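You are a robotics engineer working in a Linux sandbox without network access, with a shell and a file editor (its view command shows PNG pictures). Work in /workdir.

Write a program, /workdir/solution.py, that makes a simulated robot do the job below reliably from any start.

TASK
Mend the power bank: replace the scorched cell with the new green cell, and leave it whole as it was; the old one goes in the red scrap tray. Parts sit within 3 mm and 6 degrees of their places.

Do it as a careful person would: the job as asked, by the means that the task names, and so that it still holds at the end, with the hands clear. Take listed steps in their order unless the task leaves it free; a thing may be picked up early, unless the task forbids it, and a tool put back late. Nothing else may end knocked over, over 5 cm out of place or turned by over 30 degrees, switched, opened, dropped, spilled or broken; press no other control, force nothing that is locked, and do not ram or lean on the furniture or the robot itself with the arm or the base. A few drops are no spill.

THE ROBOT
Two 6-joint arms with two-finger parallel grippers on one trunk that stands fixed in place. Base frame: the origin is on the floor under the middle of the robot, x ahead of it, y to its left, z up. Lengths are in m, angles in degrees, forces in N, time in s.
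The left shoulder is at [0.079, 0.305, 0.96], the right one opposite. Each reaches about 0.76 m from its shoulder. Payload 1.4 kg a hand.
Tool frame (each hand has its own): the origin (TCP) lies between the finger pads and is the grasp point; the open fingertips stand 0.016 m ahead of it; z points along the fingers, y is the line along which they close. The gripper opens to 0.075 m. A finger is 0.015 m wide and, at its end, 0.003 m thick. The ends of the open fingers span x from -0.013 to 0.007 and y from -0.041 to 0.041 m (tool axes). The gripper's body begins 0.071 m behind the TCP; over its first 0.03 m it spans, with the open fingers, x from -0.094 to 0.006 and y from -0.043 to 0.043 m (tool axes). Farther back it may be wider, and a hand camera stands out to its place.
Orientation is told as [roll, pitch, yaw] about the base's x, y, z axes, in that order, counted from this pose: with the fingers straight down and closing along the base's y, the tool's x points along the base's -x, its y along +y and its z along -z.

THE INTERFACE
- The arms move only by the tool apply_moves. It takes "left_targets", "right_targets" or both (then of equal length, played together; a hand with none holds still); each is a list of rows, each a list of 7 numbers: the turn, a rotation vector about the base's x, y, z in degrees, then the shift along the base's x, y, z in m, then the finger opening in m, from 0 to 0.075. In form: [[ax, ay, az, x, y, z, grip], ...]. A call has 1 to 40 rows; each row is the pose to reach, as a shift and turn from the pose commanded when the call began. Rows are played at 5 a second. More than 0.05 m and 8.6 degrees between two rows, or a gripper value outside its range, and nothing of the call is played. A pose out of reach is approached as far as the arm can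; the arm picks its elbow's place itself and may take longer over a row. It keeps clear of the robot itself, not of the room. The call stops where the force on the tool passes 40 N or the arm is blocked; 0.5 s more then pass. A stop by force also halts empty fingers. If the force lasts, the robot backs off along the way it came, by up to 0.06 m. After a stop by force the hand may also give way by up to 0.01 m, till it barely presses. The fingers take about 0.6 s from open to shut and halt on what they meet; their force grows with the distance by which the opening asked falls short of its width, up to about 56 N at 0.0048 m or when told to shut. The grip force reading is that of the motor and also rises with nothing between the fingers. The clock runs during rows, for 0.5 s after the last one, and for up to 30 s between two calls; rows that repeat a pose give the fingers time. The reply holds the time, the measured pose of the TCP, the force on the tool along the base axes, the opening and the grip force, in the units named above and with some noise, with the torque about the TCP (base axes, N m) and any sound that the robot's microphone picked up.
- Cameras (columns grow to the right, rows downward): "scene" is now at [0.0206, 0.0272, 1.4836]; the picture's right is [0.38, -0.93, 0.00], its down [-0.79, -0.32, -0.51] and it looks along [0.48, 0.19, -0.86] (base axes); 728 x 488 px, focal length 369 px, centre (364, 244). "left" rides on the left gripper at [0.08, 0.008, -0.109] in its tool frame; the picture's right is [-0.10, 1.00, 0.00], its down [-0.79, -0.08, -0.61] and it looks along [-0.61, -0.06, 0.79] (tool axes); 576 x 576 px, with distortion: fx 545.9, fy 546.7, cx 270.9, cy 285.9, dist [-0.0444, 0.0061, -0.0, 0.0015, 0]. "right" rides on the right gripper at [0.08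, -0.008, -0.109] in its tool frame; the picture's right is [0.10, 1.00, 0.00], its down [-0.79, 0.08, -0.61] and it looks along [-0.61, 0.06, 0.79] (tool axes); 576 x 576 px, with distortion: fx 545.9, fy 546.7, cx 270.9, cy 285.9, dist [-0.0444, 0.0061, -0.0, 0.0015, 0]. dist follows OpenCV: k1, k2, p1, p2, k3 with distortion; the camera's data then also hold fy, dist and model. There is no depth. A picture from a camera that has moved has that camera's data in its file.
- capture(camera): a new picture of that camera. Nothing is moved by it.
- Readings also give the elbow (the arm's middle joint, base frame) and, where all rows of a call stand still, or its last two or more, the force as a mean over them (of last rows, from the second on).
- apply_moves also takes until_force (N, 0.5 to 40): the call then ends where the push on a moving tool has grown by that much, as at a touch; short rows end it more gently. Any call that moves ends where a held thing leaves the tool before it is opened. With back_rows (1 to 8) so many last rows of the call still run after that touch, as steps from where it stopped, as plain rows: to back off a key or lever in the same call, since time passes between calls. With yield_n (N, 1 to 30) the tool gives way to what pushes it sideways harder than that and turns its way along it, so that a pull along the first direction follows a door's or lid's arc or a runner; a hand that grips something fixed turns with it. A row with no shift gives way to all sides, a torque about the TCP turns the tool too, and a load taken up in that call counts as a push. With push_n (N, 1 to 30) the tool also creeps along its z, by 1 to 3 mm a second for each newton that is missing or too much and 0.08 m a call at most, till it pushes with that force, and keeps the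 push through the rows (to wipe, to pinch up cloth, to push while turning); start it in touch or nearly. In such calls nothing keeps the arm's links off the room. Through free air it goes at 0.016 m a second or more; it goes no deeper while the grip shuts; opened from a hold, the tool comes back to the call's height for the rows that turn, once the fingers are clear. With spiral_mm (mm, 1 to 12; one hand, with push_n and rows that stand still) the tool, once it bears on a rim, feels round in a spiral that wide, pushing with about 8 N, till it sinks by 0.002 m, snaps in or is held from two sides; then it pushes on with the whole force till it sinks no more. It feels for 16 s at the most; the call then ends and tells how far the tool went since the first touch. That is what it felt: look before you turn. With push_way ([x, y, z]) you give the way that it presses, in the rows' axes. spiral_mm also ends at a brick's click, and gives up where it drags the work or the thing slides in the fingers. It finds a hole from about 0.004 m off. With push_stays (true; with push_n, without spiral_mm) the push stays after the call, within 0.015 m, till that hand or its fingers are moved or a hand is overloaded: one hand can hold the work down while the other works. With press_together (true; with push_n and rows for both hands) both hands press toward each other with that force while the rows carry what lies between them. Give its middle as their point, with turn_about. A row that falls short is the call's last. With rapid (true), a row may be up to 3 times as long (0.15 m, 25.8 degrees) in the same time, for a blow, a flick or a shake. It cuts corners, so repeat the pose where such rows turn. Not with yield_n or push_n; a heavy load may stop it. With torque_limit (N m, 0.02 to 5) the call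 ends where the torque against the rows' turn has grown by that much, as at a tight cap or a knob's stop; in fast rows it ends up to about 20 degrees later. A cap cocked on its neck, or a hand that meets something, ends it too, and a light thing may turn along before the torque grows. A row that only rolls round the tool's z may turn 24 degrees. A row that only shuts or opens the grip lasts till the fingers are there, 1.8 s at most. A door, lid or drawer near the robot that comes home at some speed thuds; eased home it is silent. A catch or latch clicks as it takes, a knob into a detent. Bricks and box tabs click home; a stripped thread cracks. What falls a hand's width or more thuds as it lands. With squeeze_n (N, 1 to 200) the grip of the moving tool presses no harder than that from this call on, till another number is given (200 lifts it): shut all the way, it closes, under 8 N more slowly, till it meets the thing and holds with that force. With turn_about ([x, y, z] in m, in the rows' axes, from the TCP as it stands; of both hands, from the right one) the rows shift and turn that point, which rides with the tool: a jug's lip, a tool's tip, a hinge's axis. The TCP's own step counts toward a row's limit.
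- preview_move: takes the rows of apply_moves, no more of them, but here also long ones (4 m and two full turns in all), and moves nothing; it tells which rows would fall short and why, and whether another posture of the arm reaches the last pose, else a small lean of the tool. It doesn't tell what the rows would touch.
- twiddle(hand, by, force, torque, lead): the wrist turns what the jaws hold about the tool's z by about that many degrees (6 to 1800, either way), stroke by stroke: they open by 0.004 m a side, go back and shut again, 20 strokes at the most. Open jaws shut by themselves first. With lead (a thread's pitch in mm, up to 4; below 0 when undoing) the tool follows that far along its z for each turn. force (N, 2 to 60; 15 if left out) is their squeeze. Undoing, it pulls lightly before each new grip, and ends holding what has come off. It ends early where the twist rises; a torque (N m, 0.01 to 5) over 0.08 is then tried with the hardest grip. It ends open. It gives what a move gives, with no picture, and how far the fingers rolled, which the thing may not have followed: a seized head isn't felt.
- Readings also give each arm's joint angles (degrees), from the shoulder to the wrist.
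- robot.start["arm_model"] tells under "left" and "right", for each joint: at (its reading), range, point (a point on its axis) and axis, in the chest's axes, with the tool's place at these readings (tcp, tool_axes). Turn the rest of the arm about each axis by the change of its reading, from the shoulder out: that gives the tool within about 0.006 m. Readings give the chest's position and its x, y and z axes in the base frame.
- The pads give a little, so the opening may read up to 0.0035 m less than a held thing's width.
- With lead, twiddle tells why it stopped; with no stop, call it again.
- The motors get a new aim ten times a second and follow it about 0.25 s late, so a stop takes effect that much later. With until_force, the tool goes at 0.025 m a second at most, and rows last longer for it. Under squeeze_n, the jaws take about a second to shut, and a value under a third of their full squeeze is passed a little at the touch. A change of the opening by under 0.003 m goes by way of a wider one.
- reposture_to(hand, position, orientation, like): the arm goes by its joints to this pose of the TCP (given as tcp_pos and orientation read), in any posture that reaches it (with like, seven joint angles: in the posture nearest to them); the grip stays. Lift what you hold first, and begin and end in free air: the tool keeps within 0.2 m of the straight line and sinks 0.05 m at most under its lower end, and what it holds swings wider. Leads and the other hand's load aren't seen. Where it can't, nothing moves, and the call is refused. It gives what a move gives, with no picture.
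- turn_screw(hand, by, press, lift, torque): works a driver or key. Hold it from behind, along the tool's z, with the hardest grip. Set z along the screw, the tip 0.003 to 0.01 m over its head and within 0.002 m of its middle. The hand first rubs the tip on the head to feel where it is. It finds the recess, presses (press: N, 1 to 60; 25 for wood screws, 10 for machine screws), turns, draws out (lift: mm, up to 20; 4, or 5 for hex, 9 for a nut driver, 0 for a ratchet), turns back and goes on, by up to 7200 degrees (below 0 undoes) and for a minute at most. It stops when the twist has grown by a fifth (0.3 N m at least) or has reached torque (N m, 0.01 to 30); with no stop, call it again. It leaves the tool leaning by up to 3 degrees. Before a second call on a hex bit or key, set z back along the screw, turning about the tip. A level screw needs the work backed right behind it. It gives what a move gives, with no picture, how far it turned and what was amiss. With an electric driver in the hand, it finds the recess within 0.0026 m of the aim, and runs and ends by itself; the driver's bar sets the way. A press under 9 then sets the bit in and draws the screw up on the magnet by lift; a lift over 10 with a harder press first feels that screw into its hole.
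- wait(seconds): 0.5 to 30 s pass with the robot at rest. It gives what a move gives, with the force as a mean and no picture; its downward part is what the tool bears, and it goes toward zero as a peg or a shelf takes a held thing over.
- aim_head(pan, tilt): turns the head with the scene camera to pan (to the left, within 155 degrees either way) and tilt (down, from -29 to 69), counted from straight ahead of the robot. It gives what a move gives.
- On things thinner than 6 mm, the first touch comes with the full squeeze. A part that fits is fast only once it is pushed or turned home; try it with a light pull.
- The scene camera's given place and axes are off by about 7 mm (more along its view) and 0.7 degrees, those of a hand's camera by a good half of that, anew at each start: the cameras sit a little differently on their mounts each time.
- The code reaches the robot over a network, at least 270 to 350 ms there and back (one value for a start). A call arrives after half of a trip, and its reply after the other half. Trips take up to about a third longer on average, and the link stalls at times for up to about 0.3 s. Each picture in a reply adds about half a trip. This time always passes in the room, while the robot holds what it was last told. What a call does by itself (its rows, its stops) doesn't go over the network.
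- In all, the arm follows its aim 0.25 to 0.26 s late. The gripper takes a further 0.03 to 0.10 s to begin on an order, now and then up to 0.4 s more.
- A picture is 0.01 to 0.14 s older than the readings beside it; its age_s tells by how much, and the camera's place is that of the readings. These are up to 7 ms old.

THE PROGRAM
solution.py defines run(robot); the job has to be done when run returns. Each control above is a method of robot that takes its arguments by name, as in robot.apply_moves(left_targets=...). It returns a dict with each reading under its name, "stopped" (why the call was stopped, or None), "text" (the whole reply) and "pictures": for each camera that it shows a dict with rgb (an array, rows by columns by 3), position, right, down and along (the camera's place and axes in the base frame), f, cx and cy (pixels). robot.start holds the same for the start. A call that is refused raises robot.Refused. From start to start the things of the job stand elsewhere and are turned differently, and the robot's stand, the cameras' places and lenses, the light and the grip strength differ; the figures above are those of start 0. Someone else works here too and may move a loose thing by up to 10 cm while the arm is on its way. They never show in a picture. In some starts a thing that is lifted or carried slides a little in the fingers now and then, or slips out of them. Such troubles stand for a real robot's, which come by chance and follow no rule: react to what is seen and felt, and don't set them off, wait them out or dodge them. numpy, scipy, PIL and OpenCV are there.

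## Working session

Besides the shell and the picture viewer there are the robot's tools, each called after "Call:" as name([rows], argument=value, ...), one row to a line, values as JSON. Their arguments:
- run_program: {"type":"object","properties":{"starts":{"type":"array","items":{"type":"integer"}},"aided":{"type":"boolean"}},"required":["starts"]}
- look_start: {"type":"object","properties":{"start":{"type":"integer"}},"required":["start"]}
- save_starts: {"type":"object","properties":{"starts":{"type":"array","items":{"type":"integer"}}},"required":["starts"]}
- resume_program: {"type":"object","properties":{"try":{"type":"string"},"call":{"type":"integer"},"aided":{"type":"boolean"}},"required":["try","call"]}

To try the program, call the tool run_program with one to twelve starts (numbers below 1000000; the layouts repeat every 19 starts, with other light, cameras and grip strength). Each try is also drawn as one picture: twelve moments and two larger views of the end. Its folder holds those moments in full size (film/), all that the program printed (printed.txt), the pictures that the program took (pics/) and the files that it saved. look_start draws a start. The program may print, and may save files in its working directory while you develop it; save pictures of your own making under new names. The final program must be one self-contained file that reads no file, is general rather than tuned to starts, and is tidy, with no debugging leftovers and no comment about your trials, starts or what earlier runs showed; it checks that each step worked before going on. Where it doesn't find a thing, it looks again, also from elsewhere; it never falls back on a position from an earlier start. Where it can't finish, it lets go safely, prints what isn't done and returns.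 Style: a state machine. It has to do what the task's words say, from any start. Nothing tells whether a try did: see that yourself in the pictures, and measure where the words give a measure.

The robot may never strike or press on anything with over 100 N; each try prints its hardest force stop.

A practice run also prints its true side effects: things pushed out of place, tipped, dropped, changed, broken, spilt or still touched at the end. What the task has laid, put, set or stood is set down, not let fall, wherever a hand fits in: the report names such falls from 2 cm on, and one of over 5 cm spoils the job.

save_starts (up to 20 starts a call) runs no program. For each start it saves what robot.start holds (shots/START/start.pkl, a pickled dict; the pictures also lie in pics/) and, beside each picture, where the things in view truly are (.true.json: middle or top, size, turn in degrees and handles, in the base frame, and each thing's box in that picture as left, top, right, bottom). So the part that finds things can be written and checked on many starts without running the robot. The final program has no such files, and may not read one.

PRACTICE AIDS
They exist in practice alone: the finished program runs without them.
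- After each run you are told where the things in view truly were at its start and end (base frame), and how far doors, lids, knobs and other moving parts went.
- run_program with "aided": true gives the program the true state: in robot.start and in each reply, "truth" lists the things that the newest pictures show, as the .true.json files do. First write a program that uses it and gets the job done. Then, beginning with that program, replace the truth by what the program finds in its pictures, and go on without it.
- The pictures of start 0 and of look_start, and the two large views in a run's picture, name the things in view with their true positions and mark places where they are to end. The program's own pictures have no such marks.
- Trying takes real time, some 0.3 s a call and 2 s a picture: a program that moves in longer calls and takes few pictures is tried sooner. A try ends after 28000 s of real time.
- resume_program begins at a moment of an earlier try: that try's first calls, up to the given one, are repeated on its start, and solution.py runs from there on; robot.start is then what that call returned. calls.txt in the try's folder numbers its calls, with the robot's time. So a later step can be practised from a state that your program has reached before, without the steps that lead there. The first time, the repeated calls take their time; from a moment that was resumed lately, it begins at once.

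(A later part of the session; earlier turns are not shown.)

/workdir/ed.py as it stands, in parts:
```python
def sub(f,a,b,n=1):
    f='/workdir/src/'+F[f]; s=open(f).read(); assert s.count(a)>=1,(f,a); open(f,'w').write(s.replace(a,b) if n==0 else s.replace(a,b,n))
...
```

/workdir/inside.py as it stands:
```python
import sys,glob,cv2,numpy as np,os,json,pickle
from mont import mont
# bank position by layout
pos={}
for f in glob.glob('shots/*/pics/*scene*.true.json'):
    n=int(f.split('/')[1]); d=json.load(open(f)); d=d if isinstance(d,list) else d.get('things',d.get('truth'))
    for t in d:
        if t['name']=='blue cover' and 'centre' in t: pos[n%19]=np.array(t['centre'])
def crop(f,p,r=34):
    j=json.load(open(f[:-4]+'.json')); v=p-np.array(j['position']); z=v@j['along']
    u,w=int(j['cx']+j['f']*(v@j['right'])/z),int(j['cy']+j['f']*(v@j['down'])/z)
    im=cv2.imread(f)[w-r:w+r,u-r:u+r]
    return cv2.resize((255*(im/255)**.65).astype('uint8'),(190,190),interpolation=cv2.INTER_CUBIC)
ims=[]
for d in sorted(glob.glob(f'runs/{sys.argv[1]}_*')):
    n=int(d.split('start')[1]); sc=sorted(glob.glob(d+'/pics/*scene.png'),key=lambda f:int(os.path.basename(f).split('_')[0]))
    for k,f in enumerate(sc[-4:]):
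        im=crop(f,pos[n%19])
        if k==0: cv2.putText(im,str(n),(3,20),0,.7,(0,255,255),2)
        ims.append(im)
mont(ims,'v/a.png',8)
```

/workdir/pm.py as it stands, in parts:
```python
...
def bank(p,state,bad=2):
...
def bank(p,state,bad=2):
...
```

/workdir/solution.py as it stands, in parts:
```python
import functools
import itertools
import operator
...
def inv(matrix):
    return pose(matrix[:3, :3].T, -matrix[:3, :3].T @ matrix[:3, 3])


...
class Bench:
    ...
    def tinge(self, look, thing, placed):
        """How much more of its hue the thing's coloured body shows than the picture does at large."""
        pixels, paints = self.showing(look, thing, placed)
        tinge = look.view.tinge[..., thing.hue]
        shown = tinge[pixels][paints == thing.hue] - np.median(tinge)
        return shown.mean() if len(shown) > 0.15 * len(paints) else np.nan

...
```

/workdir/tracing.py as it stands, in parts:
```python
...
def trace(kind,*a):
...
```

```bash
cd /workdir && sed -n 1480,2014p solution.py
```

```text
        return self.shoves(part, placed, [shove for shove in part.turnovers
                                          if placed[2, :3] @ shove.up > (0.85 if shove.wall else 0.98)])

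    def in_the_way(self, part):
        """The loose part, if any, that can be moved and without which this one is much easier to get at."""
        def difficulty(one):
            return min((plan.cost for plan in self.turnovers(one, one.pose) + self.picks(one, one.pose)), default=40)

        before = difficulty(part)
        for other in self.bench.loose() if before > 12 else []:
            if isinstance(other, Part) and other is not part:
                placed, other.pose = other.pose, None
                gain, other.pose = before - difficulty(part), placed
                if gain > 7 and difficulty(other) < before:
                    return other
        return None

    def push(self, part, way_on):
        """The first of the pushes that get the part to a pose for which `way_on` gives a plan, or None."""
        queue, best, deadline = [(0, part.pose, None)], (np.inf, None), time.process_time() + THINKING_TIME
        while queue and queue[0][0] < best[0] and time.process_time() < deadline:
            cost, placed, start = queue.pop(0)
            onward = start and way_on(placed)
            if onward:
                best = min(best, (cost + onward.cost, start), key=first)
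            if cost + 10 < best[0]:
                for ways in pushes(part, placed):
                    queue += [(cost + plan.cost, part.settled(plan.goal), start or plan)
                              for plan in sorted(self.shoves(part, placed, ways), key=first)[:1]]
                queue.sort(key=first)
        return best[1]

    def vantage(self, arm, point, distance, heading):
        """(cost, tool pose) from which the open hand's camera sees the point, about along the heading."""
        best = np.inf, None
        for swing, pitch in itertools.product(sorted(range(-160, 181, 20), key=abs), (15, 25, 5, 35, -10, 45, -25)):
            cost = abs(swing) / 15 + abs(pitch - 15) / 8
            if cost < best[0]:
                tool = backed(shift(*point) @ pointing(heading + swing, pitch), distance)
                sight = self.bench.clearance(np.linspace(point, (tool @ arm.mount)[:3, 3], 30))
                cost += 15 * np.any(sight[np.argmax(sight > 5 * MM):] < 0) + self.strain(arm, [tool], OPEN)
                best = min(best, (cost, tool), key=first)
        return best

    def travel(self, arm, goal):
        """Go to the joint angles by the lowest way that keeps the hand and its load clear of everything."""
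        def room_at(joints):
            tool, opening = arm.pose_at(joints), max(arm.gap, arm.grip)
            room = min(self.room(tool, opening, arm.load), self.own_room(arm, joints, opening))
            if not arm.load:
                return room
            points = carry(tool @ arm.hold, arm.load.skin)
            return min(room, self.bench.clearance(points, arm.load, berth=8 * MM).min(), points[:, 2].min())

        def raised(joints, level):
            tool = arm.forward(joints)[0]
            up, inward = max(level - tool[2, 3], 0) * Z, unit((arm.shoulder - tool[:3, 3]) * (1, 1, 0))
            for distance in (0, 0.02, 0.04, 0.07, 0.1):
                higher = arm.solve(shift(*up + distance * inward) @ tool, joints, limited=False)
                if higher is not None:
                    return np.clip(higher, *arm.limits)
            return joints

        if goal is None:
            raise Trouble(f"a place is out of the {arm.side} arm's reach")
        lowest, best = min(arm.forward(joints)[0][2, 3] for joints in (arm.joints, goal)), (np.inf,)
        for rise in (0, 0.02, 0.04, 0.06, 0.09, 0.12, 0.16, 0.2, 0.26):
            if rise < best[0]:
                corners = [arm.joints, raised(arm.joints, lowest + rise), raised(goal, lowest + rise), goal]
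                rooms = np.array([room_at(joints) for joints in arm.sweep(corners, 0.012)])
                cost = rise + np.sum(np.maximum(1 - rooms / MARGIN, 0) ** 3)
                best = min(best, (cost, corners, rooms), key=first)
        _, corners, rooms = best
        if rooms.min() < min(rooms[0], rooms[-1], 0) - 2 * MM:
            raise Trouble(f"there is no clear way for the {arm.side} arm")
        arm.play(arm.sweep(corners, 0.016 if arm.load else 0.025) + [goal])

    def go(self, arm, tool):
        self.travel(arm, arm.joints_for(tool))

    def withdraw(self, arm):
        """Fold the arm up and turn it outward, clear of the bench and of the head's view."""
        toward = inv(arm.base)[:3, 3] - arm.pivots[0]
        heading = np.arctan2(toward[1], toward[0]) + (50 if arm.side == "left" else -50) * DEG
        rest = np.r_[heading * arm.axes[0, 2], np.radians([-8, 104, 76, 90, 0])]
        if np.abs(arm.joints - rest).max() > 3 * DEG:
            self.travel(arm, rest)


# ---------------------------------------------------------------------------
# The job as a state machine: each state is a method that returns the next
# ---------------------------------------------------------------------------

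ON_TABLE, IN_TRAY, IN_BANK = "on the table", "in the scrap tray", "in the power bank"
TRIES_PER_STEP = 12
PROBES = np.array([(0, 0), (0, 0), (1.2, 0), (-1.2, 0), (0, 1.2), (0, -1.2), (2.4, 0), (-2.4, 0)]) * MM


class Job:
    def __init__(self, robot):
        self.robot = robot
        self.bench = bench = Bench(robot)
        self.planner = Planner(bench)
        self.steps = [(bench.cover, ON_TABLE), (bench.board, ON_TABLE), (bench.bridge, ON_TABLE), (bench.old, IN_TRAY),
                      (bench.new, IN_BANK), (bench.bridge, IN_BANK), (bench.board, IN_BANK), (bench.cover, IN_BANK)]
        self.arm = bench.arms[0]
        self.part = self.place = self.plan = None
        self.stopovers, self.visited = {}, []
        self.tries = self.probes = self.cleared = 0
        self.surveyed = self.given_up = False

    def run(self):
        state = self.find_bank
        while state:
            try:
                state = state()
            except Exception as trouble:
                print(f"{state.__name__}: {trouble}")
                if self.plan:
                    self.planner.mishaps.append((self.plan.goal if self.holding() else self.plan.source)
                                                @ inv(self.plan.grasp.hold))
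                state = self.report if state == self.leave else self.recover

    # Finding things

    def find_bank(self):
        """A first glimpse tells from where to draw the arms back; the bank is then found in the clear view."""
        bench = self.bench
        bench.find_bank(View(self.robot.start["pictures"]["scene"]))
        if bench.find_bank(self.overview().view):
            return self.survey
        for pan in (0, 35, -35, 70, -70):
            self.robot.aim_head(pan=pan, tilt=55)
            if bench.find_bank(bench.picture("scene")) and bench.find_bank(self.overview().view):
                return self.survey
        print("The power bank is nowhere to be seen.")
        return self.report

    def overview(self):
        for arm in self.bench.arms:
            self.planner.withdraw(arm)
        return self.bench.look_from_head()

    def survey(self):
        bench = self.bench
        self.arm = min(bench.arms, key=lambda arm: np.linalg.norm(arm.shoulder))
        look = self.overview()
        bench.map_table(look)
        for thing in (bench.tray, bench.new):
            bench.discover(look, thing, tumbled=False)
        bench.map_heights(look)
        self.surveyed = True
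        return self.next_step

    def missing(self):
        bench = self.bench
        return [thing for thing in (bench.tray, *map(first, self.steps)) if thing.pose is None and not thing.seated]

    def next_step(self):
        if not self.steps or self.given_up:
            return self.leave
        if not self.surveyed:
            return self.find_bank
        self.part, self.place = self.steps[0]
        if not self.arm.sights:
            return self.calibrate
        if self.part.seated and self.part.pose is None:
            return self.find_scorched
        return self.search if self.missing() else self.choose

    def peer(self, point, distance, headings):
        """Look at a point with the open hand's camera; None if the arm can't get there."""
        _, tool = min((self.planner.vantage(self.arm, point, distance, heading) for heading in headings),
                      key=first)
        if tool is None:
            return None
        self.arm.grip = OPEN
        try:
            self.planner.go(self.arm, tool)
        except Trouble as trouble:
            print(f"peer: {trouble}")
            self.planner.mishaps += [tool, tool]
        return self.bench.look_from_hand(self.arm)

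    def along_bank(self, swing):
        """The heading along the bank away from the arm's shoulder, turned that far toward the back."""
        return [swing if self.arm.shoulder[0] < 0 else 180 - swing]

    def calibrate(self):
        for swing, distance in ((0, 0.11), (30, 0.08), (-30, 0.08)):
            self.peer((0, 0, 0.1), distance, self.along_bank(swing))
        if not self.arm.sights:
            raise Trouble(f"the {self.arm.side} hand's camera does not see the vise")
        return self.next_step

    def find_scorched(self):
        for swing in (35, 0, 60, -30):
            look = self.peer((0, 0, 0.085), 0.075, self.along_bank(swing))
            if look and self.bench.find_scorched(look):
                return self.next_step
        raise Trouble("no one cell looks scorched")

    def search(self):
        """Look for a lost thing with the head, then from place to place with the hand's camera."""
        bench, thing, overview = self.bench, self.missing()[0], self.overview()
        views = [(point, self.along_bank(swing)) for swing in (30, -40) for point in bench.lookouts(thing)]
        if bench.discover(overview, thing, tumbled=bool(thing.hints)):
            point, heading = carry(thing.pose, thing.middle), thing.heading(thing.pose) / DEG
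            views[:0] = [(point, [heading + swing, heading + swing + 180]) for swing in (20, 90)]
            if self.planner.vantage(self.arm, point, 0.1, heading)[1] is None:
                return self.next_step
            thing.pose, thing.hints = None, [*thing.hints, thing.pose]
        for point, headings in views:
            look = self.peer(point, 0.1, headings)
            if look and bench.discover(look, thing, tumbled=bool(thing.hints)):
                if bench.cover.seated:
                    bench.map_heights(overview)
                return self.next_step
        print(f"The {thing.name} is nowhere to be seen.")
        return self.leave

    # Taking a part

    def places(self):
        part = self.part
        if self.place == IN_BANK:
            return [(0, part.seat @ turn(Z * spin)) for spin in ((0, np.pi) if part.round else (0,))]
        if self.place == IN_TRAY:
            return self.planner.tray_places(part)
        turns = [turn(Z * heading * DEG) for heading in range(-90, 91, 30)]
        return self.planner.parking_places(part, turns, count=30, apart=0.022)

    def route(self, picks):
        """The plan that takes the part to its place or, if one grasp can't do that, to a stopover on the table."""
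        planner, places = self.planner, self.places()
        plan = planner.plan(self.part, picks, places)
        if plan or not picks:
            return plan
        layout = np.array([thing.pose[:3, 3] for thing in self.bench.things(self.part)]).round(2).tobytes()
        for count in (4, 640 // len(self.part.grasps)):
            case = (self.part, self.place, layout, count)
            if case not in self.stopovers:
                self.stopovers[case] = planner.stopovers(self.part, places, count)
            fresh = [(cost, placed) for cost, placed in self.stopovers[case]
                     if not any(np.allclose(placed, other, atol=0.02) for other in self.visited)]
            plan = planner.plan(self.part, picks, fresh)
            if plan:
                return plan._replace(stopover=True)
        return None

    def way_on(self, placed):
        """The plan that turns the part over from that pose or, if it lies the right way, carries it on."""
        return (min(self.planner.turnovers(self.part, placed), key=first, default=None)
                or self.route(self.planner.picks(self.part, placed)))

    def choose(self):
        planner, part = self.planner, self.part
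        scrapped = self.place == IN_TRAY and self.bench.in_tray(part, part.pose)
        neighbour = not part.seated and self.cleared < 4 and planner.in_the_way(part)
        if neighbour:
            self.steps.insert(0, (neighbour, ON_TABLE))
            self.cleared += 1
            return self.next_step
        plan = self.way_on(part.pose) or not scrapped and planner.push(part, self.way_on)
        if scrapped and (not plan or plan.stopover or self.tries > 2):
            return self.step_done
        if not plan:
            self.tries += 3
            if not part.seated:
                part.lose()
            raise Trouble(f"neither hand can put the {part.name} {self.place}")
        if plan.arm is not self.arm:
            planner.withdraw(self.arm)
        self.plan, self.arm, part.pose = plan, plan.arm, plan.source
        return self.approach if self.arm.sights else self.calibrate

    def grasp_pose(self):
        return self.part.pose @ inv(self.plan.grasp.hold)

    def lifted(self):
        return shift(z=self.part.rise(self.part.pose) + 0.018) @ self.arm.pose

    def approach(self):
        """Come down to the part in stages, making sure at each that it is still where it was."""
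        arm, part, bench = self.arm, self.part, self.bench
        arm.grip = self.plan.grasp.opening
        self.planner.go(arm, backed(self.grasp_pose(), 0.06))
        for distance in (0.015, 0):
            look = bench.look_from_hand(arm)
            if part.seated:
                if part is bench.bridge:
                    bench.measure(look, part, spread(0.5, 0.5))
            elif not distance and arm.grip < 0.01:
                bench.measure(look, part, level_spread(part.pose, 1, 1))
            elif not bench.track(look, part):
                arm.glide(backed(arm.pose, 0.05))
                raise Trouble(f"the {part.name} is not where it was")
            arm.settle(backed(self.grasp_pose(), distance), 0.8 * MM + distance / 10, step=0.008)
        return self.shove if isinstance(self.plan.grasp, Shove) else self.grasp

    def shove(self):
        part, shove = self.part, self.plan.grasp
        if shove.pinching:
            self.arm.set_grip(0)
        self.arm.follow(part.pose @ shove.way, touching=True)
        part.pose = part.pose @ shove.outcome
        if shove.wall:
            self.plan = self.plan._replace(grasp=Grasp(inv(shove.way[-1]) @ shove.outcome, shove.wall, 0, False, 1))
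            return self.grasp
        self.let_go()
        return self.look_again

    def look_again(self):
        """After a move that only prepares the step, find the part afresh."""
        self.planner.withdraw(self.arm)
        self.part.lose()
        return self.recover

    def grasp(self):
        arm, part, grasp = self.arm, self.part, self.plan.grasp
        if arm.joints_for(self.lifted(), arm.joints) is None:
            arm.glide(backed(arm.pose, 0.05), step=8 * MM)
            raise Trouble(f"the {arm.side} arm can't lift the {part.name} like this")
        arm.set_grip(0)
        off_level = abs(arm.pose - self.grasp_pose())[2, 3]
        if abs(arm.gap - grasp.width) > 3.5 * MM or off_level > grasp.leeway:
            raise Trouble(f"the fingers did not close well on the {part.name}")
        arm.load, arm.hold = part, inv(arm.pose) @ part.pose
        arm.hold[1, 3] = grasp.hold[1, 3]
        arm.first_hold = arm.hold
        return self.lift

    def holding(self):
        return self.arm.load and self.arm.gap > 0.6 * self.plan.grasp.width

    def check_load(self):
        if not self.holding():
            raise Trouble(f"the {self.part.name} slipped out of the fingers")

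    def lift(self):
        arm, part = self.arm, self.part
        part.seated = False
        arm.glide(self.lifted(), step=3 * MM, touching=True)
        self.check_load()
        self.bench.look_from_hand(arm)
        return self.replan

    def replan(self):
        """Choose the goal anew, by how the part really sits in the hand and where things are now."""
        self.bench.notice_moves(self.bench.look_from_head())
        pick = Plan(0, self.arm, self.plan.grasp._replace(hold=self.arm.hold), self.part.pose)
        self.plan = self.route([pick]) or self.plan
        return self.line_up if self.part.rise(self.plan.goal) else self.carry_over

    # Putting it down

    def over(self, height, aside=(0, 0)):
        """The tool's pose that holds the part that high over its goal."""
        return shift(*aside, height) @ self.plan.goal @ inv(self.arm.hold)

    def height(self):
        return (self.part.pose - self.plan.goal)[2, 3]

    def snapped(self):
        return "snap" in self.arm.heard

    def carry_over(self):
        arm, bench = self.arm, self.bench
        tray, before = bench.tray, bench.tray.pose
        into_tray = bench.in_tray(self.part, self.plan.goal)
        self.planner.go(arm, self.over(0.04 if into_tray else 0.02))
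        self.check_load()
        look = bench.look_from_hand(arm)
        if into_tray:
            if not bench.track(look, tray):
                tray.pose = tray.hints[-1]
                self.planner.withdraw(arm)
                raise Trouble("the scrap tray is not where it was")
            self.plan = self.plan._replace(goal=shift(*(tray.pose - before)[:2, 3]) @ self.plan.goal)
        return self.set_down

    def set_down(self):
        """Lower the part until it stays behind the command."""
        self.arm.settle(self.over(6 * MM), 1.5 * MM, step=6 * MM)
        for height in np.arange(0, -15, -2.5) * MM:
            self.arm.glide(self.over(height), step=2 * MM, touching=True)
            self.check_load()
            if self.height() > height + 2.5 * MM:
                return self.release
        raise Trouble(f"the {self.part.name} met nothing to rest on")

    def line_up(self):
        """See the part and the bank together from beside the bank, then bring the part above its seat."""
        arm, part = self.arm, self.part
        self.planner.go(arm, self.over(part.free + 0.012, (0, -0.03)))
        self.check_load()
        self.bench.look_from_hand(arm)
        arm.settle(self.over(part.free + 6 * MM), 1.2 * MM, step=8 * MM)
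        self.bench.look_from_hand(arm)
        self.probes, arm.heard = 0, ""
        return self.aim

    def aim(self):
        """Bring the part just above its guides."""
        arm, part = self.arm, self.part
        if self.probes == len(PROBES):
            raise Trouble(f"the {part.name} does not go in")
        arm.settle(self.over(part.guided + 4 * MM, PROBES[self.probes]), 1.2 * MM, step=4 * MM)
        self.check_load()
        self.bench.look_from_hand(arm, load_shows=not part.round)
        arm.settle(self.over(part.guided + 2.5 * MM, PROBES[self.probes]), 0.7 * MM)
        return self.insert

    def insert(self):
        """Lower the part down its guides; if it stands on them instead, aim a little differently."""
        arm, part, aside = self.arm, self.part, PROBES[self.probes]
        for height in np.linspace(part.guided - 4 * MM, 0, int(part.guided / 0.007) + 2):
            arm.glide(self.over(height, aside), step=1.5 * MM, touching=True)
            self.check_load()
            if self.snapped():
                break
            if self.height() > max(height + 4 * MM, part.guided - 4.5 * MM):
                self.probes += 1
                if part.round:
                    arm.correct_depth(part.guided - 0.5 * MM - self.height())
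                return self.aim
            if self.height() > height + 4 * MM:
                self.rock(height)
        return self.press

    def rock(self, height):
        """Free a part that binds on its guides, by circling ever wider."""
        for radius in np.array([1.5, 3, 4.5]) * MM:
            circle = [radius * np.array([np.cos(a), np.sin(a)]) for a in np.arange(13) * 30 * DEG]
            self.arm.follow([self.over(height - 1 * MM, aside) for aside in circle + [(0, 0)]], touching=True)
            if self.height() < height + 4 * MM or self.snapped():
                return
        raise Trouble(f"the {self.part.name} is stuck on its guides")

    def press(self):
        """Push the part home: until it snaps if it has a catch, else until it rests."""
        arm, part = self.arm, self.part
        for depth in np.arange(3, 25 if part.snaps else 4, 3) * MM:
            if self.snapped():
                break
            arm.glide(self.over(-depth), step=3 * MM, touching=True)
        return self.release

    def let_go(self):
        arm = self.arm
        arm.glide(arm.pose, touching=True)
        arm.load = None
        arm.set_grip(self.plan.grasp.opening)
        arm.glide(backed(arm.pose, 0.05), step=8 * MM)

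    def release(self):
        self.let_go()
        self.visited.append(self.plan.goal)
        return self.look_again if self.plan.stopover or self.given_up else self.verify

    def verify(self):
        """See that the part is where it should be, now that it is free of the fingers."""
        part, bench = self.part, self.bench
        look = bench.look_from_hand(self.arm)
        if self.place == IN_BANK:
            bench.measure(look, part, spread(2, 2))
            if not (self.snapped() if part.snaps else abs(self.height()) < 4 * MM):
                raise Trouble(f"the {part.name} is not seated")
            part.pose, part.seated = part.seat, True
        elif not bench.track(look, part):
            raise Trouble(f"the {part.name} did not stay where it was put")
        return self.step_done

    def step_done(self):
        self.steps.pop(0)
        self.tries, self.plan, self.visited, self.planner.mishaps = 0, None, [], []
        return self.count_cells if self.part.round and self.place == IN_BANK else self.next_step

    def count_cells(self):
        """A sound cell that has left its socket has to go back before the bank is closed."""
        bench = self.bench
        greens = bench.greens(self.overview(), [*bench.cells, bench.new])
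        for one, green in zip([*bench.cells, bench.new], greens):
            if one.seated and green < 0.55 * np.nan_to_num(greens).max():
                one.seated = False
                one.lose()
                self.steps.insert(0, (one, IN_BANK))
        return self.next_step

    # When a step isn't done yet, and ending

    def recover(self):
        """Go on from how things stand; after too many tries, only to put down what is in the hand."""
        arm, part = self.arm, self.part
        self.tries += 1
        if self.tries > TRIES_PER_STEP + 3:
            return self.leave
        if self.tries > TRIES_PER_STEP:
            self.given_up, self.place = True, ON_TABLE
        if self.holding():
            return self.lift if part.rise(part.pose) or carry(part.pose, part.skin)[:, 2].min() < 0.01 else self.replan
        if arm.load:
            arm.load, part.pose = None, self.bench.landing(part)
            part.lose(part.seat)
            return self.take_stock
        if arm.grip == 0:
            self.let_go()
            if part.pose is not None and not part.seated:
                part.lose()
        return self.next_step

    def take_stock(self):
        """After a part has fallen, see what it has knocked aside."""
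        self.let_go()
        look = self.overview()
        for thing in self.bench.loose():
            self.bench.track(look, thing)
        return self.next_step

    def leave(self):
        if self.arm.grip == 0:
            self.let_go()
        for arm in self.bench.arms:
            self.planner.withdraw(arm)
        return self.report

    def report(self):
        for part, place in self.steps:
            print(f"Not done: putting the {part.name} {place}.")
        if not self.steps:
            print("The power bank is mended.")


def run(robot):
    Job(robot).run()
```

```bash
cd /workdir && cmp solution.py old/final_036.py && cat build.py ed.py && ls src && grep -n -B3 -A3 "return greens" src/*.py; python -m pyflakes solution.py 2>&1 | head; python - <<'E'
import ast,re
s=open('solution.py').read(); t=ast.parse(s)
# unused locals and unused definitions
for f in ast.walk(t):
    if isinstance(f,ast.FunctionDef):
        st={n.id for n in ast.walk(f) if isinstance(n,ast.Name) and isinstance(n.ctx,ast.Store)}
        ld={n.id for n in ast.walk(f) if isinstance(n,ast.Name) and isinstance(n.ctx,ast.Load)}
        args={a.arg for a in f.args.args}
        u=(st|args)-ld-{'_','self'}
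        if u: print(f.name,f.lineno,u)
        if len(re.findall(r'\b'+f.name+r'\b',s))<2: print('unused def',f.name)
for n in t.body:
    if isinstance(n,ast.Assign):
        for m in ast.walk(n.targets[0]):
            if isinstance(m,ast.Name) and len(re.findall(r'\b'+m.id+r'\b',s))<2: print('unused const',m.id)
E
```

```text
import glob,sys,re
s='\n\n'.join(open(f).read() for f in sorted(glob.glob('/workdir/src/*.py')))
if 'final' in sys.argv: s=''.join(l for l in s.splitlines(True) if not l.lstrip().startswith('trace('))
else: s+='\n\n'+open('/workdir/tracing.py').read()
open('/workdir/solution.py','w').write(s); compile(s,'solution.py','exec'); print(len(s.splitlines()),'lines')

def sub(f,a,b,n=1):
    f='/workdir/src/'+F[f]; s=open(f).read(); assert s.count(a)>=1,(f,a); open(f,'w').write(s.replace(a,b) if n==0 else s.replace(a,b,n))
def between(f,a,b,new):
    f='/workdir/src/'+F[f]; s=open(f).read(); i=s.index(a); j=s.index(b,i+1) if b else len(s); open(f,'w').write(s[:i]+new+s[j:])
F=dict(geo='10_geometry.py',vis='20_vision.py',things='30_things.py',arm='40_arm.py',bench='50_bench.py',plan='55_planner.py',job='60_job.py')
10_geometry.py
20_vision.py
30_things.py
40_arm.py
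50_bench.py
55_planner.py
60_job.py
src/50_bench.py-361-    def greens(self, look, cells):
src/50_bench.py-362-        greens = np.array([self.tinge(look, one, inv(look.camera) @ one.seat) for one in cells])
src/50_bench.py-363-        trace("note", "greens", greens)
src/50_bench.py:364:        return greens
src/50_bench.py-365-
src/50_bench.py-366-    def find_scorched(self, look):
src/50_bench.py-367-        """The socket's cell that alone is not green is the scorched one."""
python3.13: No module named pyflakes
```

```bash
cd /workdir && cat > p.py <<'E'
from ed import *
sub('bench','''        greens = np.array([self.tinge(look, one, inv(look.camera) @ one.seat) for one in cells])
        trace("note", "greens", greens)
        return greens
''','''        return np.array([self.tinge(look, one, inv(look.camera) @ one.seat) for one in cells])
''')
sub('geo','import functools\n','''"""Mend the power bank.

The cover, the charging board and the contact bridge come off and wait on the
table. The scorched cell goes into the scrap tray, the new cell into its socket,
and the three parts go back on. `Job`, at the end, is the state machine.
"""

import functools
''')
E
PYTHONPATH=. python p.py && python build.py final && diff solution.py old/final_036.py
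```

```text
2020 lines
1,7d0
< """Mend the power bank.
< 
< The cover, the charging board and the contact bridge come off and wait on the
< table. The scorched cell goes into the scrap tray, the new cell into its socket,
< and the three parts go back on. `Job`, at the end, is the state machine.
< """
< 
1297c1290,1291
<         return np.array([self.tinge(look, one, inv(look.camera) @ one.seat) for one in cells])
---
>         greens = np.array([self.tinge(look, one, inv(look.camera) @ one.seat) for one in cells])
>         return greens
```

Call:
run_program(starts=[412,413,414,415,416,417,418,419,420,421,422,423])

```text
start 412: the program ran to its end; ended at 502 s after 258 calls; force stops 0; side effects: none; picture: runs/037_start412/film.png
truly, at the start (base frame, m): new green cell middle [0.366, -0.136, 0.763], turned 108.0 degrees; blue cover middle [0.48, -0.03, 0.807], turned -90.0 degrees; red scrap tray top [0.4, 0.17, 0.734], turned -90.0 degrees; red scrap tray middle [0.4, 0.17, 0.742], turned -90.0 degrees; white cell holder middle [0.41, -0.21, 0.739], turned -90.0 degrees
truly, at the end (base frame, m): blue cover middle [0.48, -0.03, 0.807], turned -90.0 degrees; scorched cell middle [0.404, 0.173, 0.767], turned -130.0 degrees; red scrap tray top [0.4, 0.17, 0.734], turned -90.0 degrees; white cell holder middle [0.41, -0.21, 0.739], turned -90.0 degrees; silver lens adapter middle [0.465, 0.475, 0.742], turned -90.0 degrees; red scrap tray middle [0.4, 0.17, 0.742], turned -90.0 degrees; zoom lens middle [0.465, 0.555, 0.776], turned -90.0 degrees; red column knob middle [0.55, 0.475, 0.739], turned -90.0 degrees; blue camera middle [0.55, 0.555, 0.75], turned -90.0 degrees; small monitor middle [0.645, 0.435, 0.775],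 turned -90.0 degrees
The power bank is mended.

start 413: the program ran to its end; ended at 482 s after 252 calls; force stops 0; side effects: none; picture: runs/037_start413/film.png
truly, at the start (base frame, m): new green cell middle [0.278, -0.134, 0.763], turned 117.0 degrees; blue cover middle [0.48, -0.03, 0.807], turned -90.0 degrees; red scrap tray top [0.4, 0.17, 0.734], turned -90.0 degrees; red scrap tray middle [0.4, 0.17, 0.742], turned -90.0 degrees; white cell holder middle [0.41, -0.21, 0.739], turned -90.0 degrees; silver lens adapter middle [0.465, 0.475, 0.742], turned -90.0 degrees
truly, at the end (base frame, m): blue cover middle [0.48, -0.03, 0.807], turned -90.0 degrees; scorched cell middle [0.402, 0.171, 0.767], turned -129.0 degrees; red scrap tray top [0.4, 0.17, 0.734], turned -90.0 degrees; white cell holder middle [0.41, -0.21, 0.739], turned -90.0 degrees; red scrap tray middle [0.4, 0.17, 0.742], turned -90.0 degrees; silver lens adapter middle [0.465, 0.475, 0.742], turned -90.0 degrees; zoom lens middle [0.465, 0.555, 0.776], turned -90.0 degrees; red column knob middle [0.55, 0.475, 0.739], turned -90.0 degrees; blue camera middle [0.55, 0.555, 0.75], turned -90.0 degrees; small monitor middle [0.645, 0.435, 0.775], turned -90.0 degrees
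The power bank is mended.

start 414: the program ran to its end; ended at 573 s after 286 calls; force stops 0; side effects: none; picture: runs/037_start414/film.png
truly, at the start (base frame, m): new green cell middle [0.449, -0.176, 0.763], turned 121.0 degrees; blue cover middle [0.53, -0.18, 0.807], turned -90.0 degrees; red scrap tray top [0.45, 0.02, 0.734], turned -90.0 degrees; red scrap tray middle [0.45, 0.02, 0.742], turned -90.0 degrees; white cell holder middle [0.46, -0.36, 0.739], turned -90.0 degrees; silver lens adapter middle [0.515, 0.325, 0.742], turned -90.0 degrees
truly, at the end (base frame, m): new green cell middle [0.529, -0.191, 0.783], turned 122.0 degrees; blue cover middle [0.53, -0.18, 0.807], turned -90.0 degrees; scorched cell middle [0.452, 0.022, 0.767], turned -90.0 degrees; red scrap tray top [0.45, 0.02, 0.734], turned -90.0 degrees; zoom lens middle [0.515, 0.405, 0.776], turned -90.0 degrees; silver lens adapter middle [0.515, 0.325, 0.742], turned -90.0 degrees; white cell holder middle [0.46, -0.36, 0.739], turned -90.0 degrees; red column knob middle [0.6, 0.325, 0.739], turned -90.0 degrees; blue camera middle [0.6, 0.405, 0.75], turned -90.0 degrees; focus arm middle [0.556, 0.51, 0.744], turned -90.0 degrees; red scrap tray middle [0.45, 0.02, 0.742], turned -90.0 degrees
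approach: the contact bridge is not where it was
The power bank is mended.

start 415: the program ran to its end; ended at 512 s after 266 calls; force stops 0; side effects: none; picture: runs/037_start415/film.png
truly, at the start (base frame, m): new green cell middle [0.624, 0.029, 0.763], turned 75.0 degrees; blue cover middle [0.502, 0.247, 0.807], turned -45.0 degrees; red scrap tray top [0.453, 0.131, 0.734], turned -78.0 degrees; red scrap tray middle [0.453, 0.131, 0.742], turned -78.0 degrees; white cell holder middle [0.58, 0.071, 0.739], turned -45.0 degrees
truly, at the end (base frame, m): blue cover middle [0.502, 0.247, 0.807], turned -45.0 degrees; scorched cell middle [0.457, 0.128, 0.767], turned -39.0 degrees; red scrap tray top [0.453, 0.131, 0.734], turned -78.0 degrees; small monitor middle [0.29, 0.693, 0.775], turned -45.0 degrees; wooden monitor holder middle [0.29, 0.693, 0.739], turned -45.0 degrees
The power bank is mended.

start 416: the program ran to its end; ended at 504 s after 269 calls; force stops 0; side effects: none; picture: runs/037_start416/film.png
truly, at the start (base frame, m): new green cell middle [0.405, -0.122, 0.763], turned -22.0 degrees; blue cover middle [0.48, -0.13, 0.807], turned -90.0 degrees; red scrap tray top [0.4, 0.07, 0.734], turned -90.0 degrees; red scrap tray middle [0.4, 0.07, 0.742], turned -90.0 degrees; white cell holder middle [0.41, -0.31, 0.739], turned -90.0 degrees; power bank leaflet middle [0.668, -0.146, 0.863], turned -93.0 degrees
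truly, at the end (base frame, m): new green cell middle [0.48, -0.141, 0.783], turned -23.0 degrees; blue cover middle [0.48, -0.13, 0.807], turned -90.0 degrees; scorched cell middle [0.401, 0.07, 0.767], turned -89.0 degrees; red scrap tray top [0.4, 0.07, 0.734], turned -90.0 degrees; white cell holder middle [0.41, -0.31, 0.739], turned -90.0 degrees; zoom lens middle [0.465, 0.455, 0.776], turned -90.0 degrees; silver lens adapter middle [0.465, 0.375, 0.742], turned -90.0 degrees; red column knob middle [0.55, 0.375, 0.739], turned -90.0 degrees; red scrap tray middle [0.4, 0.07, 0.742], turned -90.0 degrees; blue camera middle [0.55, 0.455, 0.75], turned -90.0 degrees; focus arm middle [0.506, 0.56, 0.744], turned -90.0 degrees; small monitor middle [0.645, 0.335, 0.775], turned -90.0 degrees
The power bank is mended.

start 417: the program ran to its end; ended at 500 s after 239 calls; force stops 0; side effects: none; picture: runs/037_start417/film.png
truly, at the start (base frame, m): blue cover middle [0.431, 0.318, 0.807], turned -45.0 degrees; red scrap tray top [0.233, 0.403, 0.734], turned -45.0 degrees; red scrap tray middle [0.233, 0.403, 0.742], turned -45.0 degrees; white cell holder middle [0.509, 0.141, 0.739], turned -45.0 degrees
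truly, at the end (base frame, m): blue cover middle [0.431, 0.318, 0.807], turned -45.0 degrees; scorched cell middle [0.265, 0.395, 0.767], turned -65.0 degrees; red scrap tray top [0.233, 0.403, 0.734], turned -45.0 degrees; red scrap tray middle [0.233, 0.403, 0.742], turned -45.0 degrees; power bank leaflet middle [0.584, 0.557, 0.863], turned -52.0 degrees
The power bank is mended.

start 418: the program ran to its end; ended at 483 s after 249 calls; force stops 0; side effects: none; picture: runs/037_start418/film.png
truly, at the start (base frame, m): new green cell middle [0.456, 0.149, 0.763], turned -107.0 degrees; blue cover middle [0.467, 0.283, 0.807], turned -45.0 degrees; red scrap tray top [0.269, 0.368, 0.734], turned -45.0 degrees; red scrap tray middle [0.269, 0.368, 0.742], turned -45.0 degrees; power bank leaflet middle [0.614, 0.469, 0.863], turned -50.0 degrees; white cell holder middle [0.544, 0.106, 0.739], turned -45.0 degrees
truly, at the end (base frame, m): blue cover middle [0.467, 0.283, 0.807], turned -45.0 degrees; scorched cell middle [0.287, 0.349, 0.767], turned -65.0 degrees; red scrap tray top [0.269, 0.368, 0.734], turned -45.0 degrees; red scrap tray middle [0.269, 0.368, 0.742], turned -45.0 degrees; small monitor middle [0.255, 0.728, 0.775], turned -45.0 degrees; wooden monitor holder middle [0.255, 0.728, 0.739], turned -45.0 degrees; power bank leaflet middle [0.614, 0.469, 0.863], turned -50.0 degrees
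The power bank is mended.

start 419: the program ran to its end; ended at 524 s after 258 calls; force stops 0; side effects: none; picture: runs/037_start419/film.png
truly, at the start (base frame, m): new green cell middle [0.495, 0.121, 0.763], turned 28.0 degrees; blue cover middle [0.48, -0.03, 0.807], turned -90.0 degrees; red scrap tray top [0.354, -0.076, 0.734], turned 15.0 degrees; red scrap tray middle [0.354, -0.076, 0.742], turned 15.0 degrees; white cell holder middle [0.41, -0.21, 0.739], turned -90.0 degrees
truly, at the end (base frame, m): green cell middle [0.48, 0.002, 0.783], turned -90.0 degrees; orange contact bridge middle [0.48, -0.03, 0.82], turned -90.0 degrees; blue cover middle [0.48, -0.03, 0.807], turned -90.0 degrees; scorched cell middle [0.353, -0.073, 0.767], turned -86.0 degrees; red scrap tray top [0.354, -0.076, 0.734], turned 15.0 degrees; white cell holder middle [0.41, -0.21, 0.739], turned -90.0 degrees; silver lens adapter middle [0.465, 0.475, 0.742], turned -90.0 degrees; zoom lens middle [0.465, 0.555, 0.776], turned -90.0 degrees; red column knob middle [0.55, 0.475, 0.739], turned -90.0 degrees; red scrap tray middle [0.354, -0.076, 0.742], turned 15.0 degrees; blue camera middle [0.55, 0.555, 0.75], turned -90.0 degrees; small monitor middle [0.645, 0.435, 0.775], turned -90.0 degrees
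The power bank is mended.

start 420: the program ran to its end; ended at 469 s after 251 calls; force stops 0; side effects: none; picture: runs/037_start420/film.png
truly, at the start (base frame, m): new green cell middle [0.457, 0.403, 0.763], turned 137.0 degrees; blue cover middle [0.431, 0.247, 0.807], turned -45.0 degrees; red scrap tray top [0.233, 0.332, 0.734], turned -45.0 degrees; red scrap tray middle [0.233, 0.332, 0.742], turned -45.0 degrees; power bank leaflet middle [0.584, 0.496, 0.863], turned -53.0 degrees; white cell holder middle [0.509, 0.071, 0.739], turned -45.0 degrees; silver lens adapter middle [0.064, 0.594, 0.742], turned -45.0 degrees
truly, at the end (base frame, m): blue cover middle [0.431, 0.247, 0.807], turned -46.0 degrees; scorched cell middle [0.263, 0.326, 0.767], turned -85.0 degrees; red scrap tray top [0.233, 0.332, 0.734], turned -45.0 degrees; red scrap tray middle [0.233, 0.332, 0.742], turned -45.0 degrees; small monitor middle [0.219, 0.693, 0.775], turned -45.0 degrees; wooden monitor holder middle [0.219, 0.693, 0.739], turned -45.0 degrees; zoom lens middle [0.007, 0.651, 0.776], turned -45.0 degrees; power bank leaflet middle [0.584, 0.496, 0.863], turned -53.0 degrees
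The power bank is mended.

start 421: the program ran to its end; ended at 487 s after 251 calls; force stops 0; side effects: none; picture: runs/037_start421/film.png
truly, at the start (base frame, m): new green cell middle [0.29, -0.147, 0.763], turned 127.0 degrees; blue cover middle [0.48, -0.03, 0.807], turned -90.0 degrees; red scrap tray top [0.4, 0.17, 0.734], turned -90.0 degrees; red scrap tray middle [0.4, 0.17, 0.742], turned -90.0 degrees; white cell holder middle [0.41, -0.21, 0.739], turned -90.0 degrees; power bank leaflet middle [0.693, -0.106, 0.863], turned -70.0 degrees; silver lens adapter middle [0.465, 0.475, 0.742], turned -90.0 degrees
truly, at the end (base frame, m): blue cover middle [0.48, -0.03, 0.807], turned -90.0 degrees; scorched cell middle [0.4, 0.148, 0.767], turned -110.0 degrees; red scrap tray top [0.4, 0.17, 0.734], turned -90.0 degrees; white cell holder middle [0.41, -0.21, 0.739], turned -90.0 degrees; silver lens adapter middle [0.465, 0.475, 0.742], turned -90.0 degrees; red scrap tray middle [0.4, 0.17, 0.742], turned -90.0 degrees; zoom lens middle [0.465, 0.555, 0.776], turned -90.0 degrees; red column knob middle [0.55, 0.475, 0.739], turned -90.0 degrees; blue camera middle [0.55, 0.555, 0.75], turned -90.0 degrees; small monitor middle [0.645, 0.435, 0.775], turned -90.0 degrees
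The power bank is mended.

start 422: the program ran to its end; ended at 479 s after 246 calls; force stops 0; side effects: none; picture: runs/037_start422/film.png
truly, at the start (base frame, m): new green cell middle [0.511, -0.172, 0.763], turned 179.0 degrees; blue cover middle [0.48, -0.03, 0.807], turned -90.0 degrees; red scrap tray top [0.4, 0.17, 0.734], turned -90.0 degrees; red scrap tray middle [0.4, 0.17, 0.742], turned -90.0 degrees; white cell holder middle [0.41, -0.21, 0.739], turned -90.0 degrees
truly, at the end (base frame, m): new green cell middle [0.48, -0.041, 0.783], turned 179.0 degrees; blue cover middle [0.48, -0.03, 0.807], turned -90.0 degrees; scorched cell middle [0.402, 0.169, 0.767], turned -130.0 degrees; red scrap tray top [0.4, 0.17, 0.734], turned -90.0 degrees; white cell holder middle [0.41, -0.21, 0.739], turned -90.0 degrees; red scrap tray middle [0.4, 0.17, 0.742], turned -90.0 degrees; silver lens adapter middle [0.465, 0.475, 0.742], turned -90.0 degrees; zoom lens middle [0.465, 0.555, 0.776], turned -90.0 degrees; red column knob middle [0.55, 0.475, 0.739], turned -90.0 degrees; small monitor middle [0.645, 0.435, 0.775], turned -90.0 degrees
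The power bank is mended.

start 423: the program ran to its end; ended at 498 s after 256 calls; force stops 0; side effects: none; picture: runs/037_start423/film.png
truly, at the start (base frame, m): new green cell middle [0.48, -0.171, 0.763], turned -26.0 degrees; blue cover middle [0.48, -0.03, 0.807], turned -90.0 degrees; red scrap tray top [0.4, 0.17, 0.734], turned -90.0 degrees; red scrap tray middle [0.4, 0.17, 0.742], turned -90.0 degrees; white cell holder middle [0.41, -0.21, 0.739], turned -90.0 degrees; power bank leaflet middle [0.66, -0.032, 0.863], turned -84.0 degrees
truly, at the end (base frame, m): new green cell middle [0.48, -0.04, 0.783], turned -26.0 degrees; blue cover middle [0.48, -0.03, 0.807], turned -90.0 degrees; scorched cell middle [0.401, 0.17, 0.767], turned -130.0 degrees; red scrap tray top [0.4, 0.17, 0.734], turned -90.0 degrees; white cell holder middle [0.41, -0.21, 0.739], turned -90.0 degrees; silver lens adapter middle [0.465, 0.475, 0.742], turned -90.0 degrees; red scrap tray middle [0.4, 0.17, 0.742], turned -90.0 degrees; zoom lens middle [0.465, 0.555, 0.776], turned -90.0 degrees; red column knob middle [0.55, 0.475, 0.739], turned -90.0 degrees; blue camera middle [0.55, 0.555, 0.75], turned -90.0 degrees; small monitor middle [0.645, 0.435, 0.775], turned -90.0 degrees
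The power bank is mended.
```

```bash
cd /workdir && export OMP_NUM_THREADS=1 OPENBLAS_NUM_THREADS=1 && cp solution.py old/final_037.py && python inside.py 037; ls runs/037_start419/film; cat runs/037_start414/printed.txt; grep -il -E "thud|crack" runs/03[67]_*/calls.txt runs/03[67]_*/printed.txt; head -5 runs/037_start414/calls.txt; ls runs/037_start414/pics | grep png | tr '\n' ' '; cat mont.py
```

```text
00_0s.png
01_14s.png
02_55s.png
03_80s.png
04_115s.png
05_142s.png
06_192s.png
07_239s.png
08_325s.png
09_390s.png
10_473s.png
11_524s.png
approach: the contact bridge is not where it was
The power bank is mended.
1 5.9 s apply_moves
2 9.6 s apply_moves
3 11.2 s aim_head
4 11.5 s capture
5 14.0 s aim_head
000_left.png 000_right.png 000_scene.png 006_scene.png 008_scene.png 011_right.png 013_right.png 016_right.png 019_right.png 021_right.png 031_right.png 033_scene.png 036_right.png 046_right.png 049_right.png 052_right.png 064_right.png 066_scene.png 069_right.png 080_right.png 083_right.png 085_right.png 091_right.png 093_scene.png 096_right.png 108_right.png 111_right.png 113_right.png 115_right.png 120_right.png 123_scene.png 125_right.png 135_right.png 138_right.png 140_right.png 144_right.png 146_scene.png 148_right.png 152_right.png 156_right.png 163_right.png 180_right.png 183_scene.png 185_right.png 187_right.png 192_scene.png 194_right.png 198_right.png 200_right.png 207_right.png 209_scene.png 211_right.png 214_right.png 217_right.png 228_right.png 240_right.png 242_right.png 244_right.png 249_right.png 252_scene.png 254_right.png 258_right.png 261_right.png 276_right.png 278_right.png 281_right.png 288_right.png 290_scene.png 292_right.png 296_right.png 300_right.png 324_right.png import sys,cv2,numpy as np,glob,os
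def mont(files,out,cols=3,rot=True,scale=1.0):
    ims=[]
    for f in files:
        im=cv2.imread(f) if isinstance(f,str) else f
        if rot and im.shape[0]==576 and im.shape[1]==576: im=im[::-1,::-1].copy()
        if scale!=1: im=cv2.resize(im,None,fx=scale,fy=scale,interpolation=cv2.INTER_CUBIC if scale>1 else cv2.INTER_AREA)
        if isinstance(f,str): cv2.putText(im,os.path.basename(f)[:-4],(5,18),0,0.55,(0,255,255),1)
        ims.append(im)
    h=max(i.shape[0] for i in ims); w=max(i.shape[1] for i in ims)
    rows=(len(ims)+cols-1)//cols
    M=np.zeros((rows*h,cols*w,3),np.uint8)
    for k,im in enumerate(ims):
        M[(k//cols)*h:(k//cols)*h+im.shape[0],(k%cols)*w:(k%cols)*w+im.shape[1]]=im
    cv2.imwrite(out,M)
if __name__=='__main__':
    mont([f for f in sys.argv[4:] if os.path.exists(f)],sys.argv[1],int(sys.argv[2]),True,float(sys.argv[3]))
```

View /workdir/runs/037_start419/film.png

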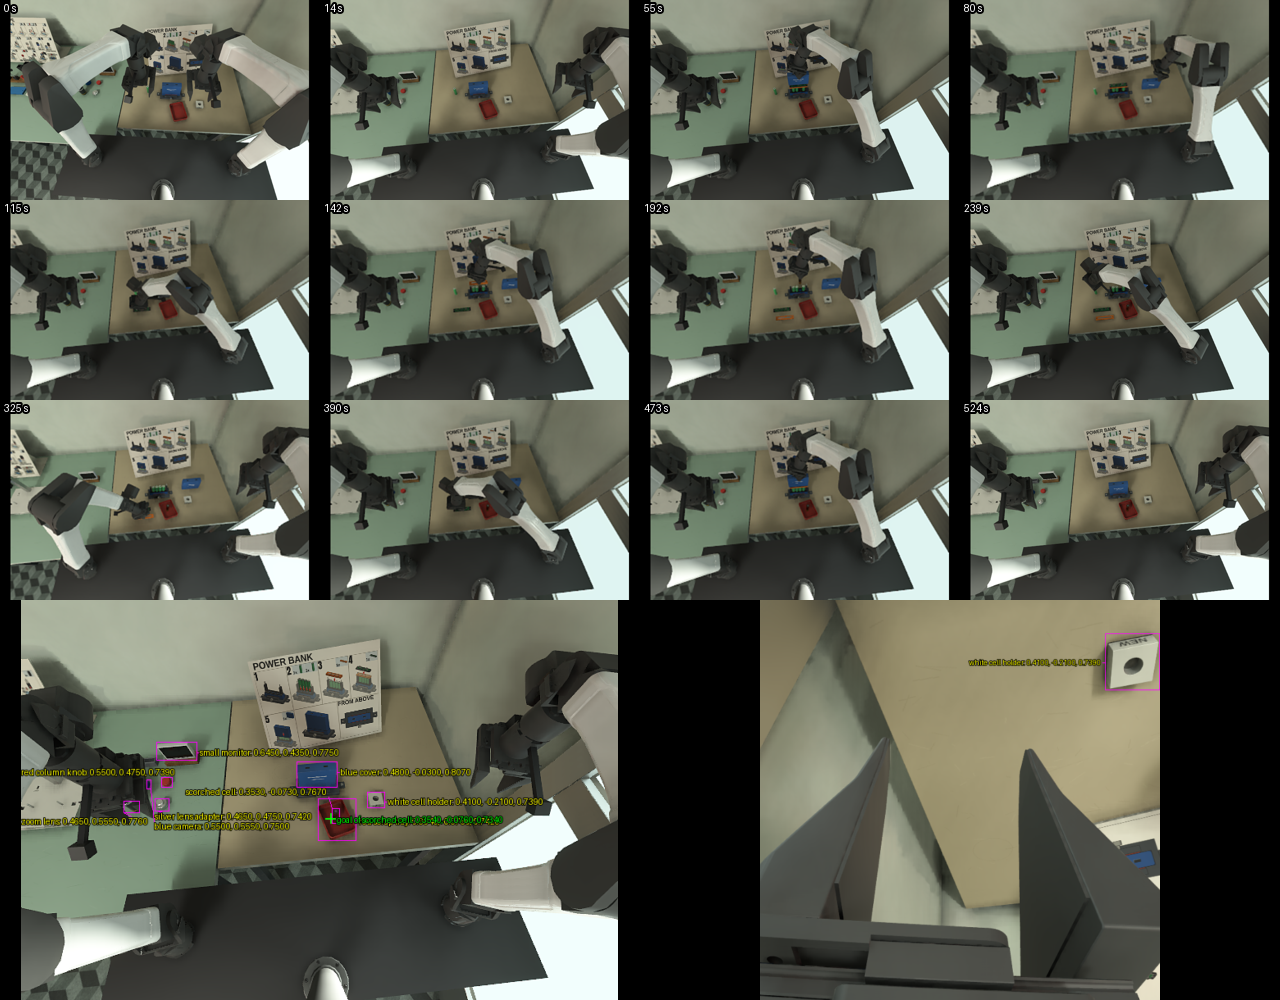

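```bash
cd /workdir && P=runs/037_start414/pics && python mont.py v/b.png 3 0.7 $P/108_right.png $P/123_scene.png $P/183_scene.png $P/187_right.png $P/192_scene.png $P/194_right.png
```

```text
(no output)
```

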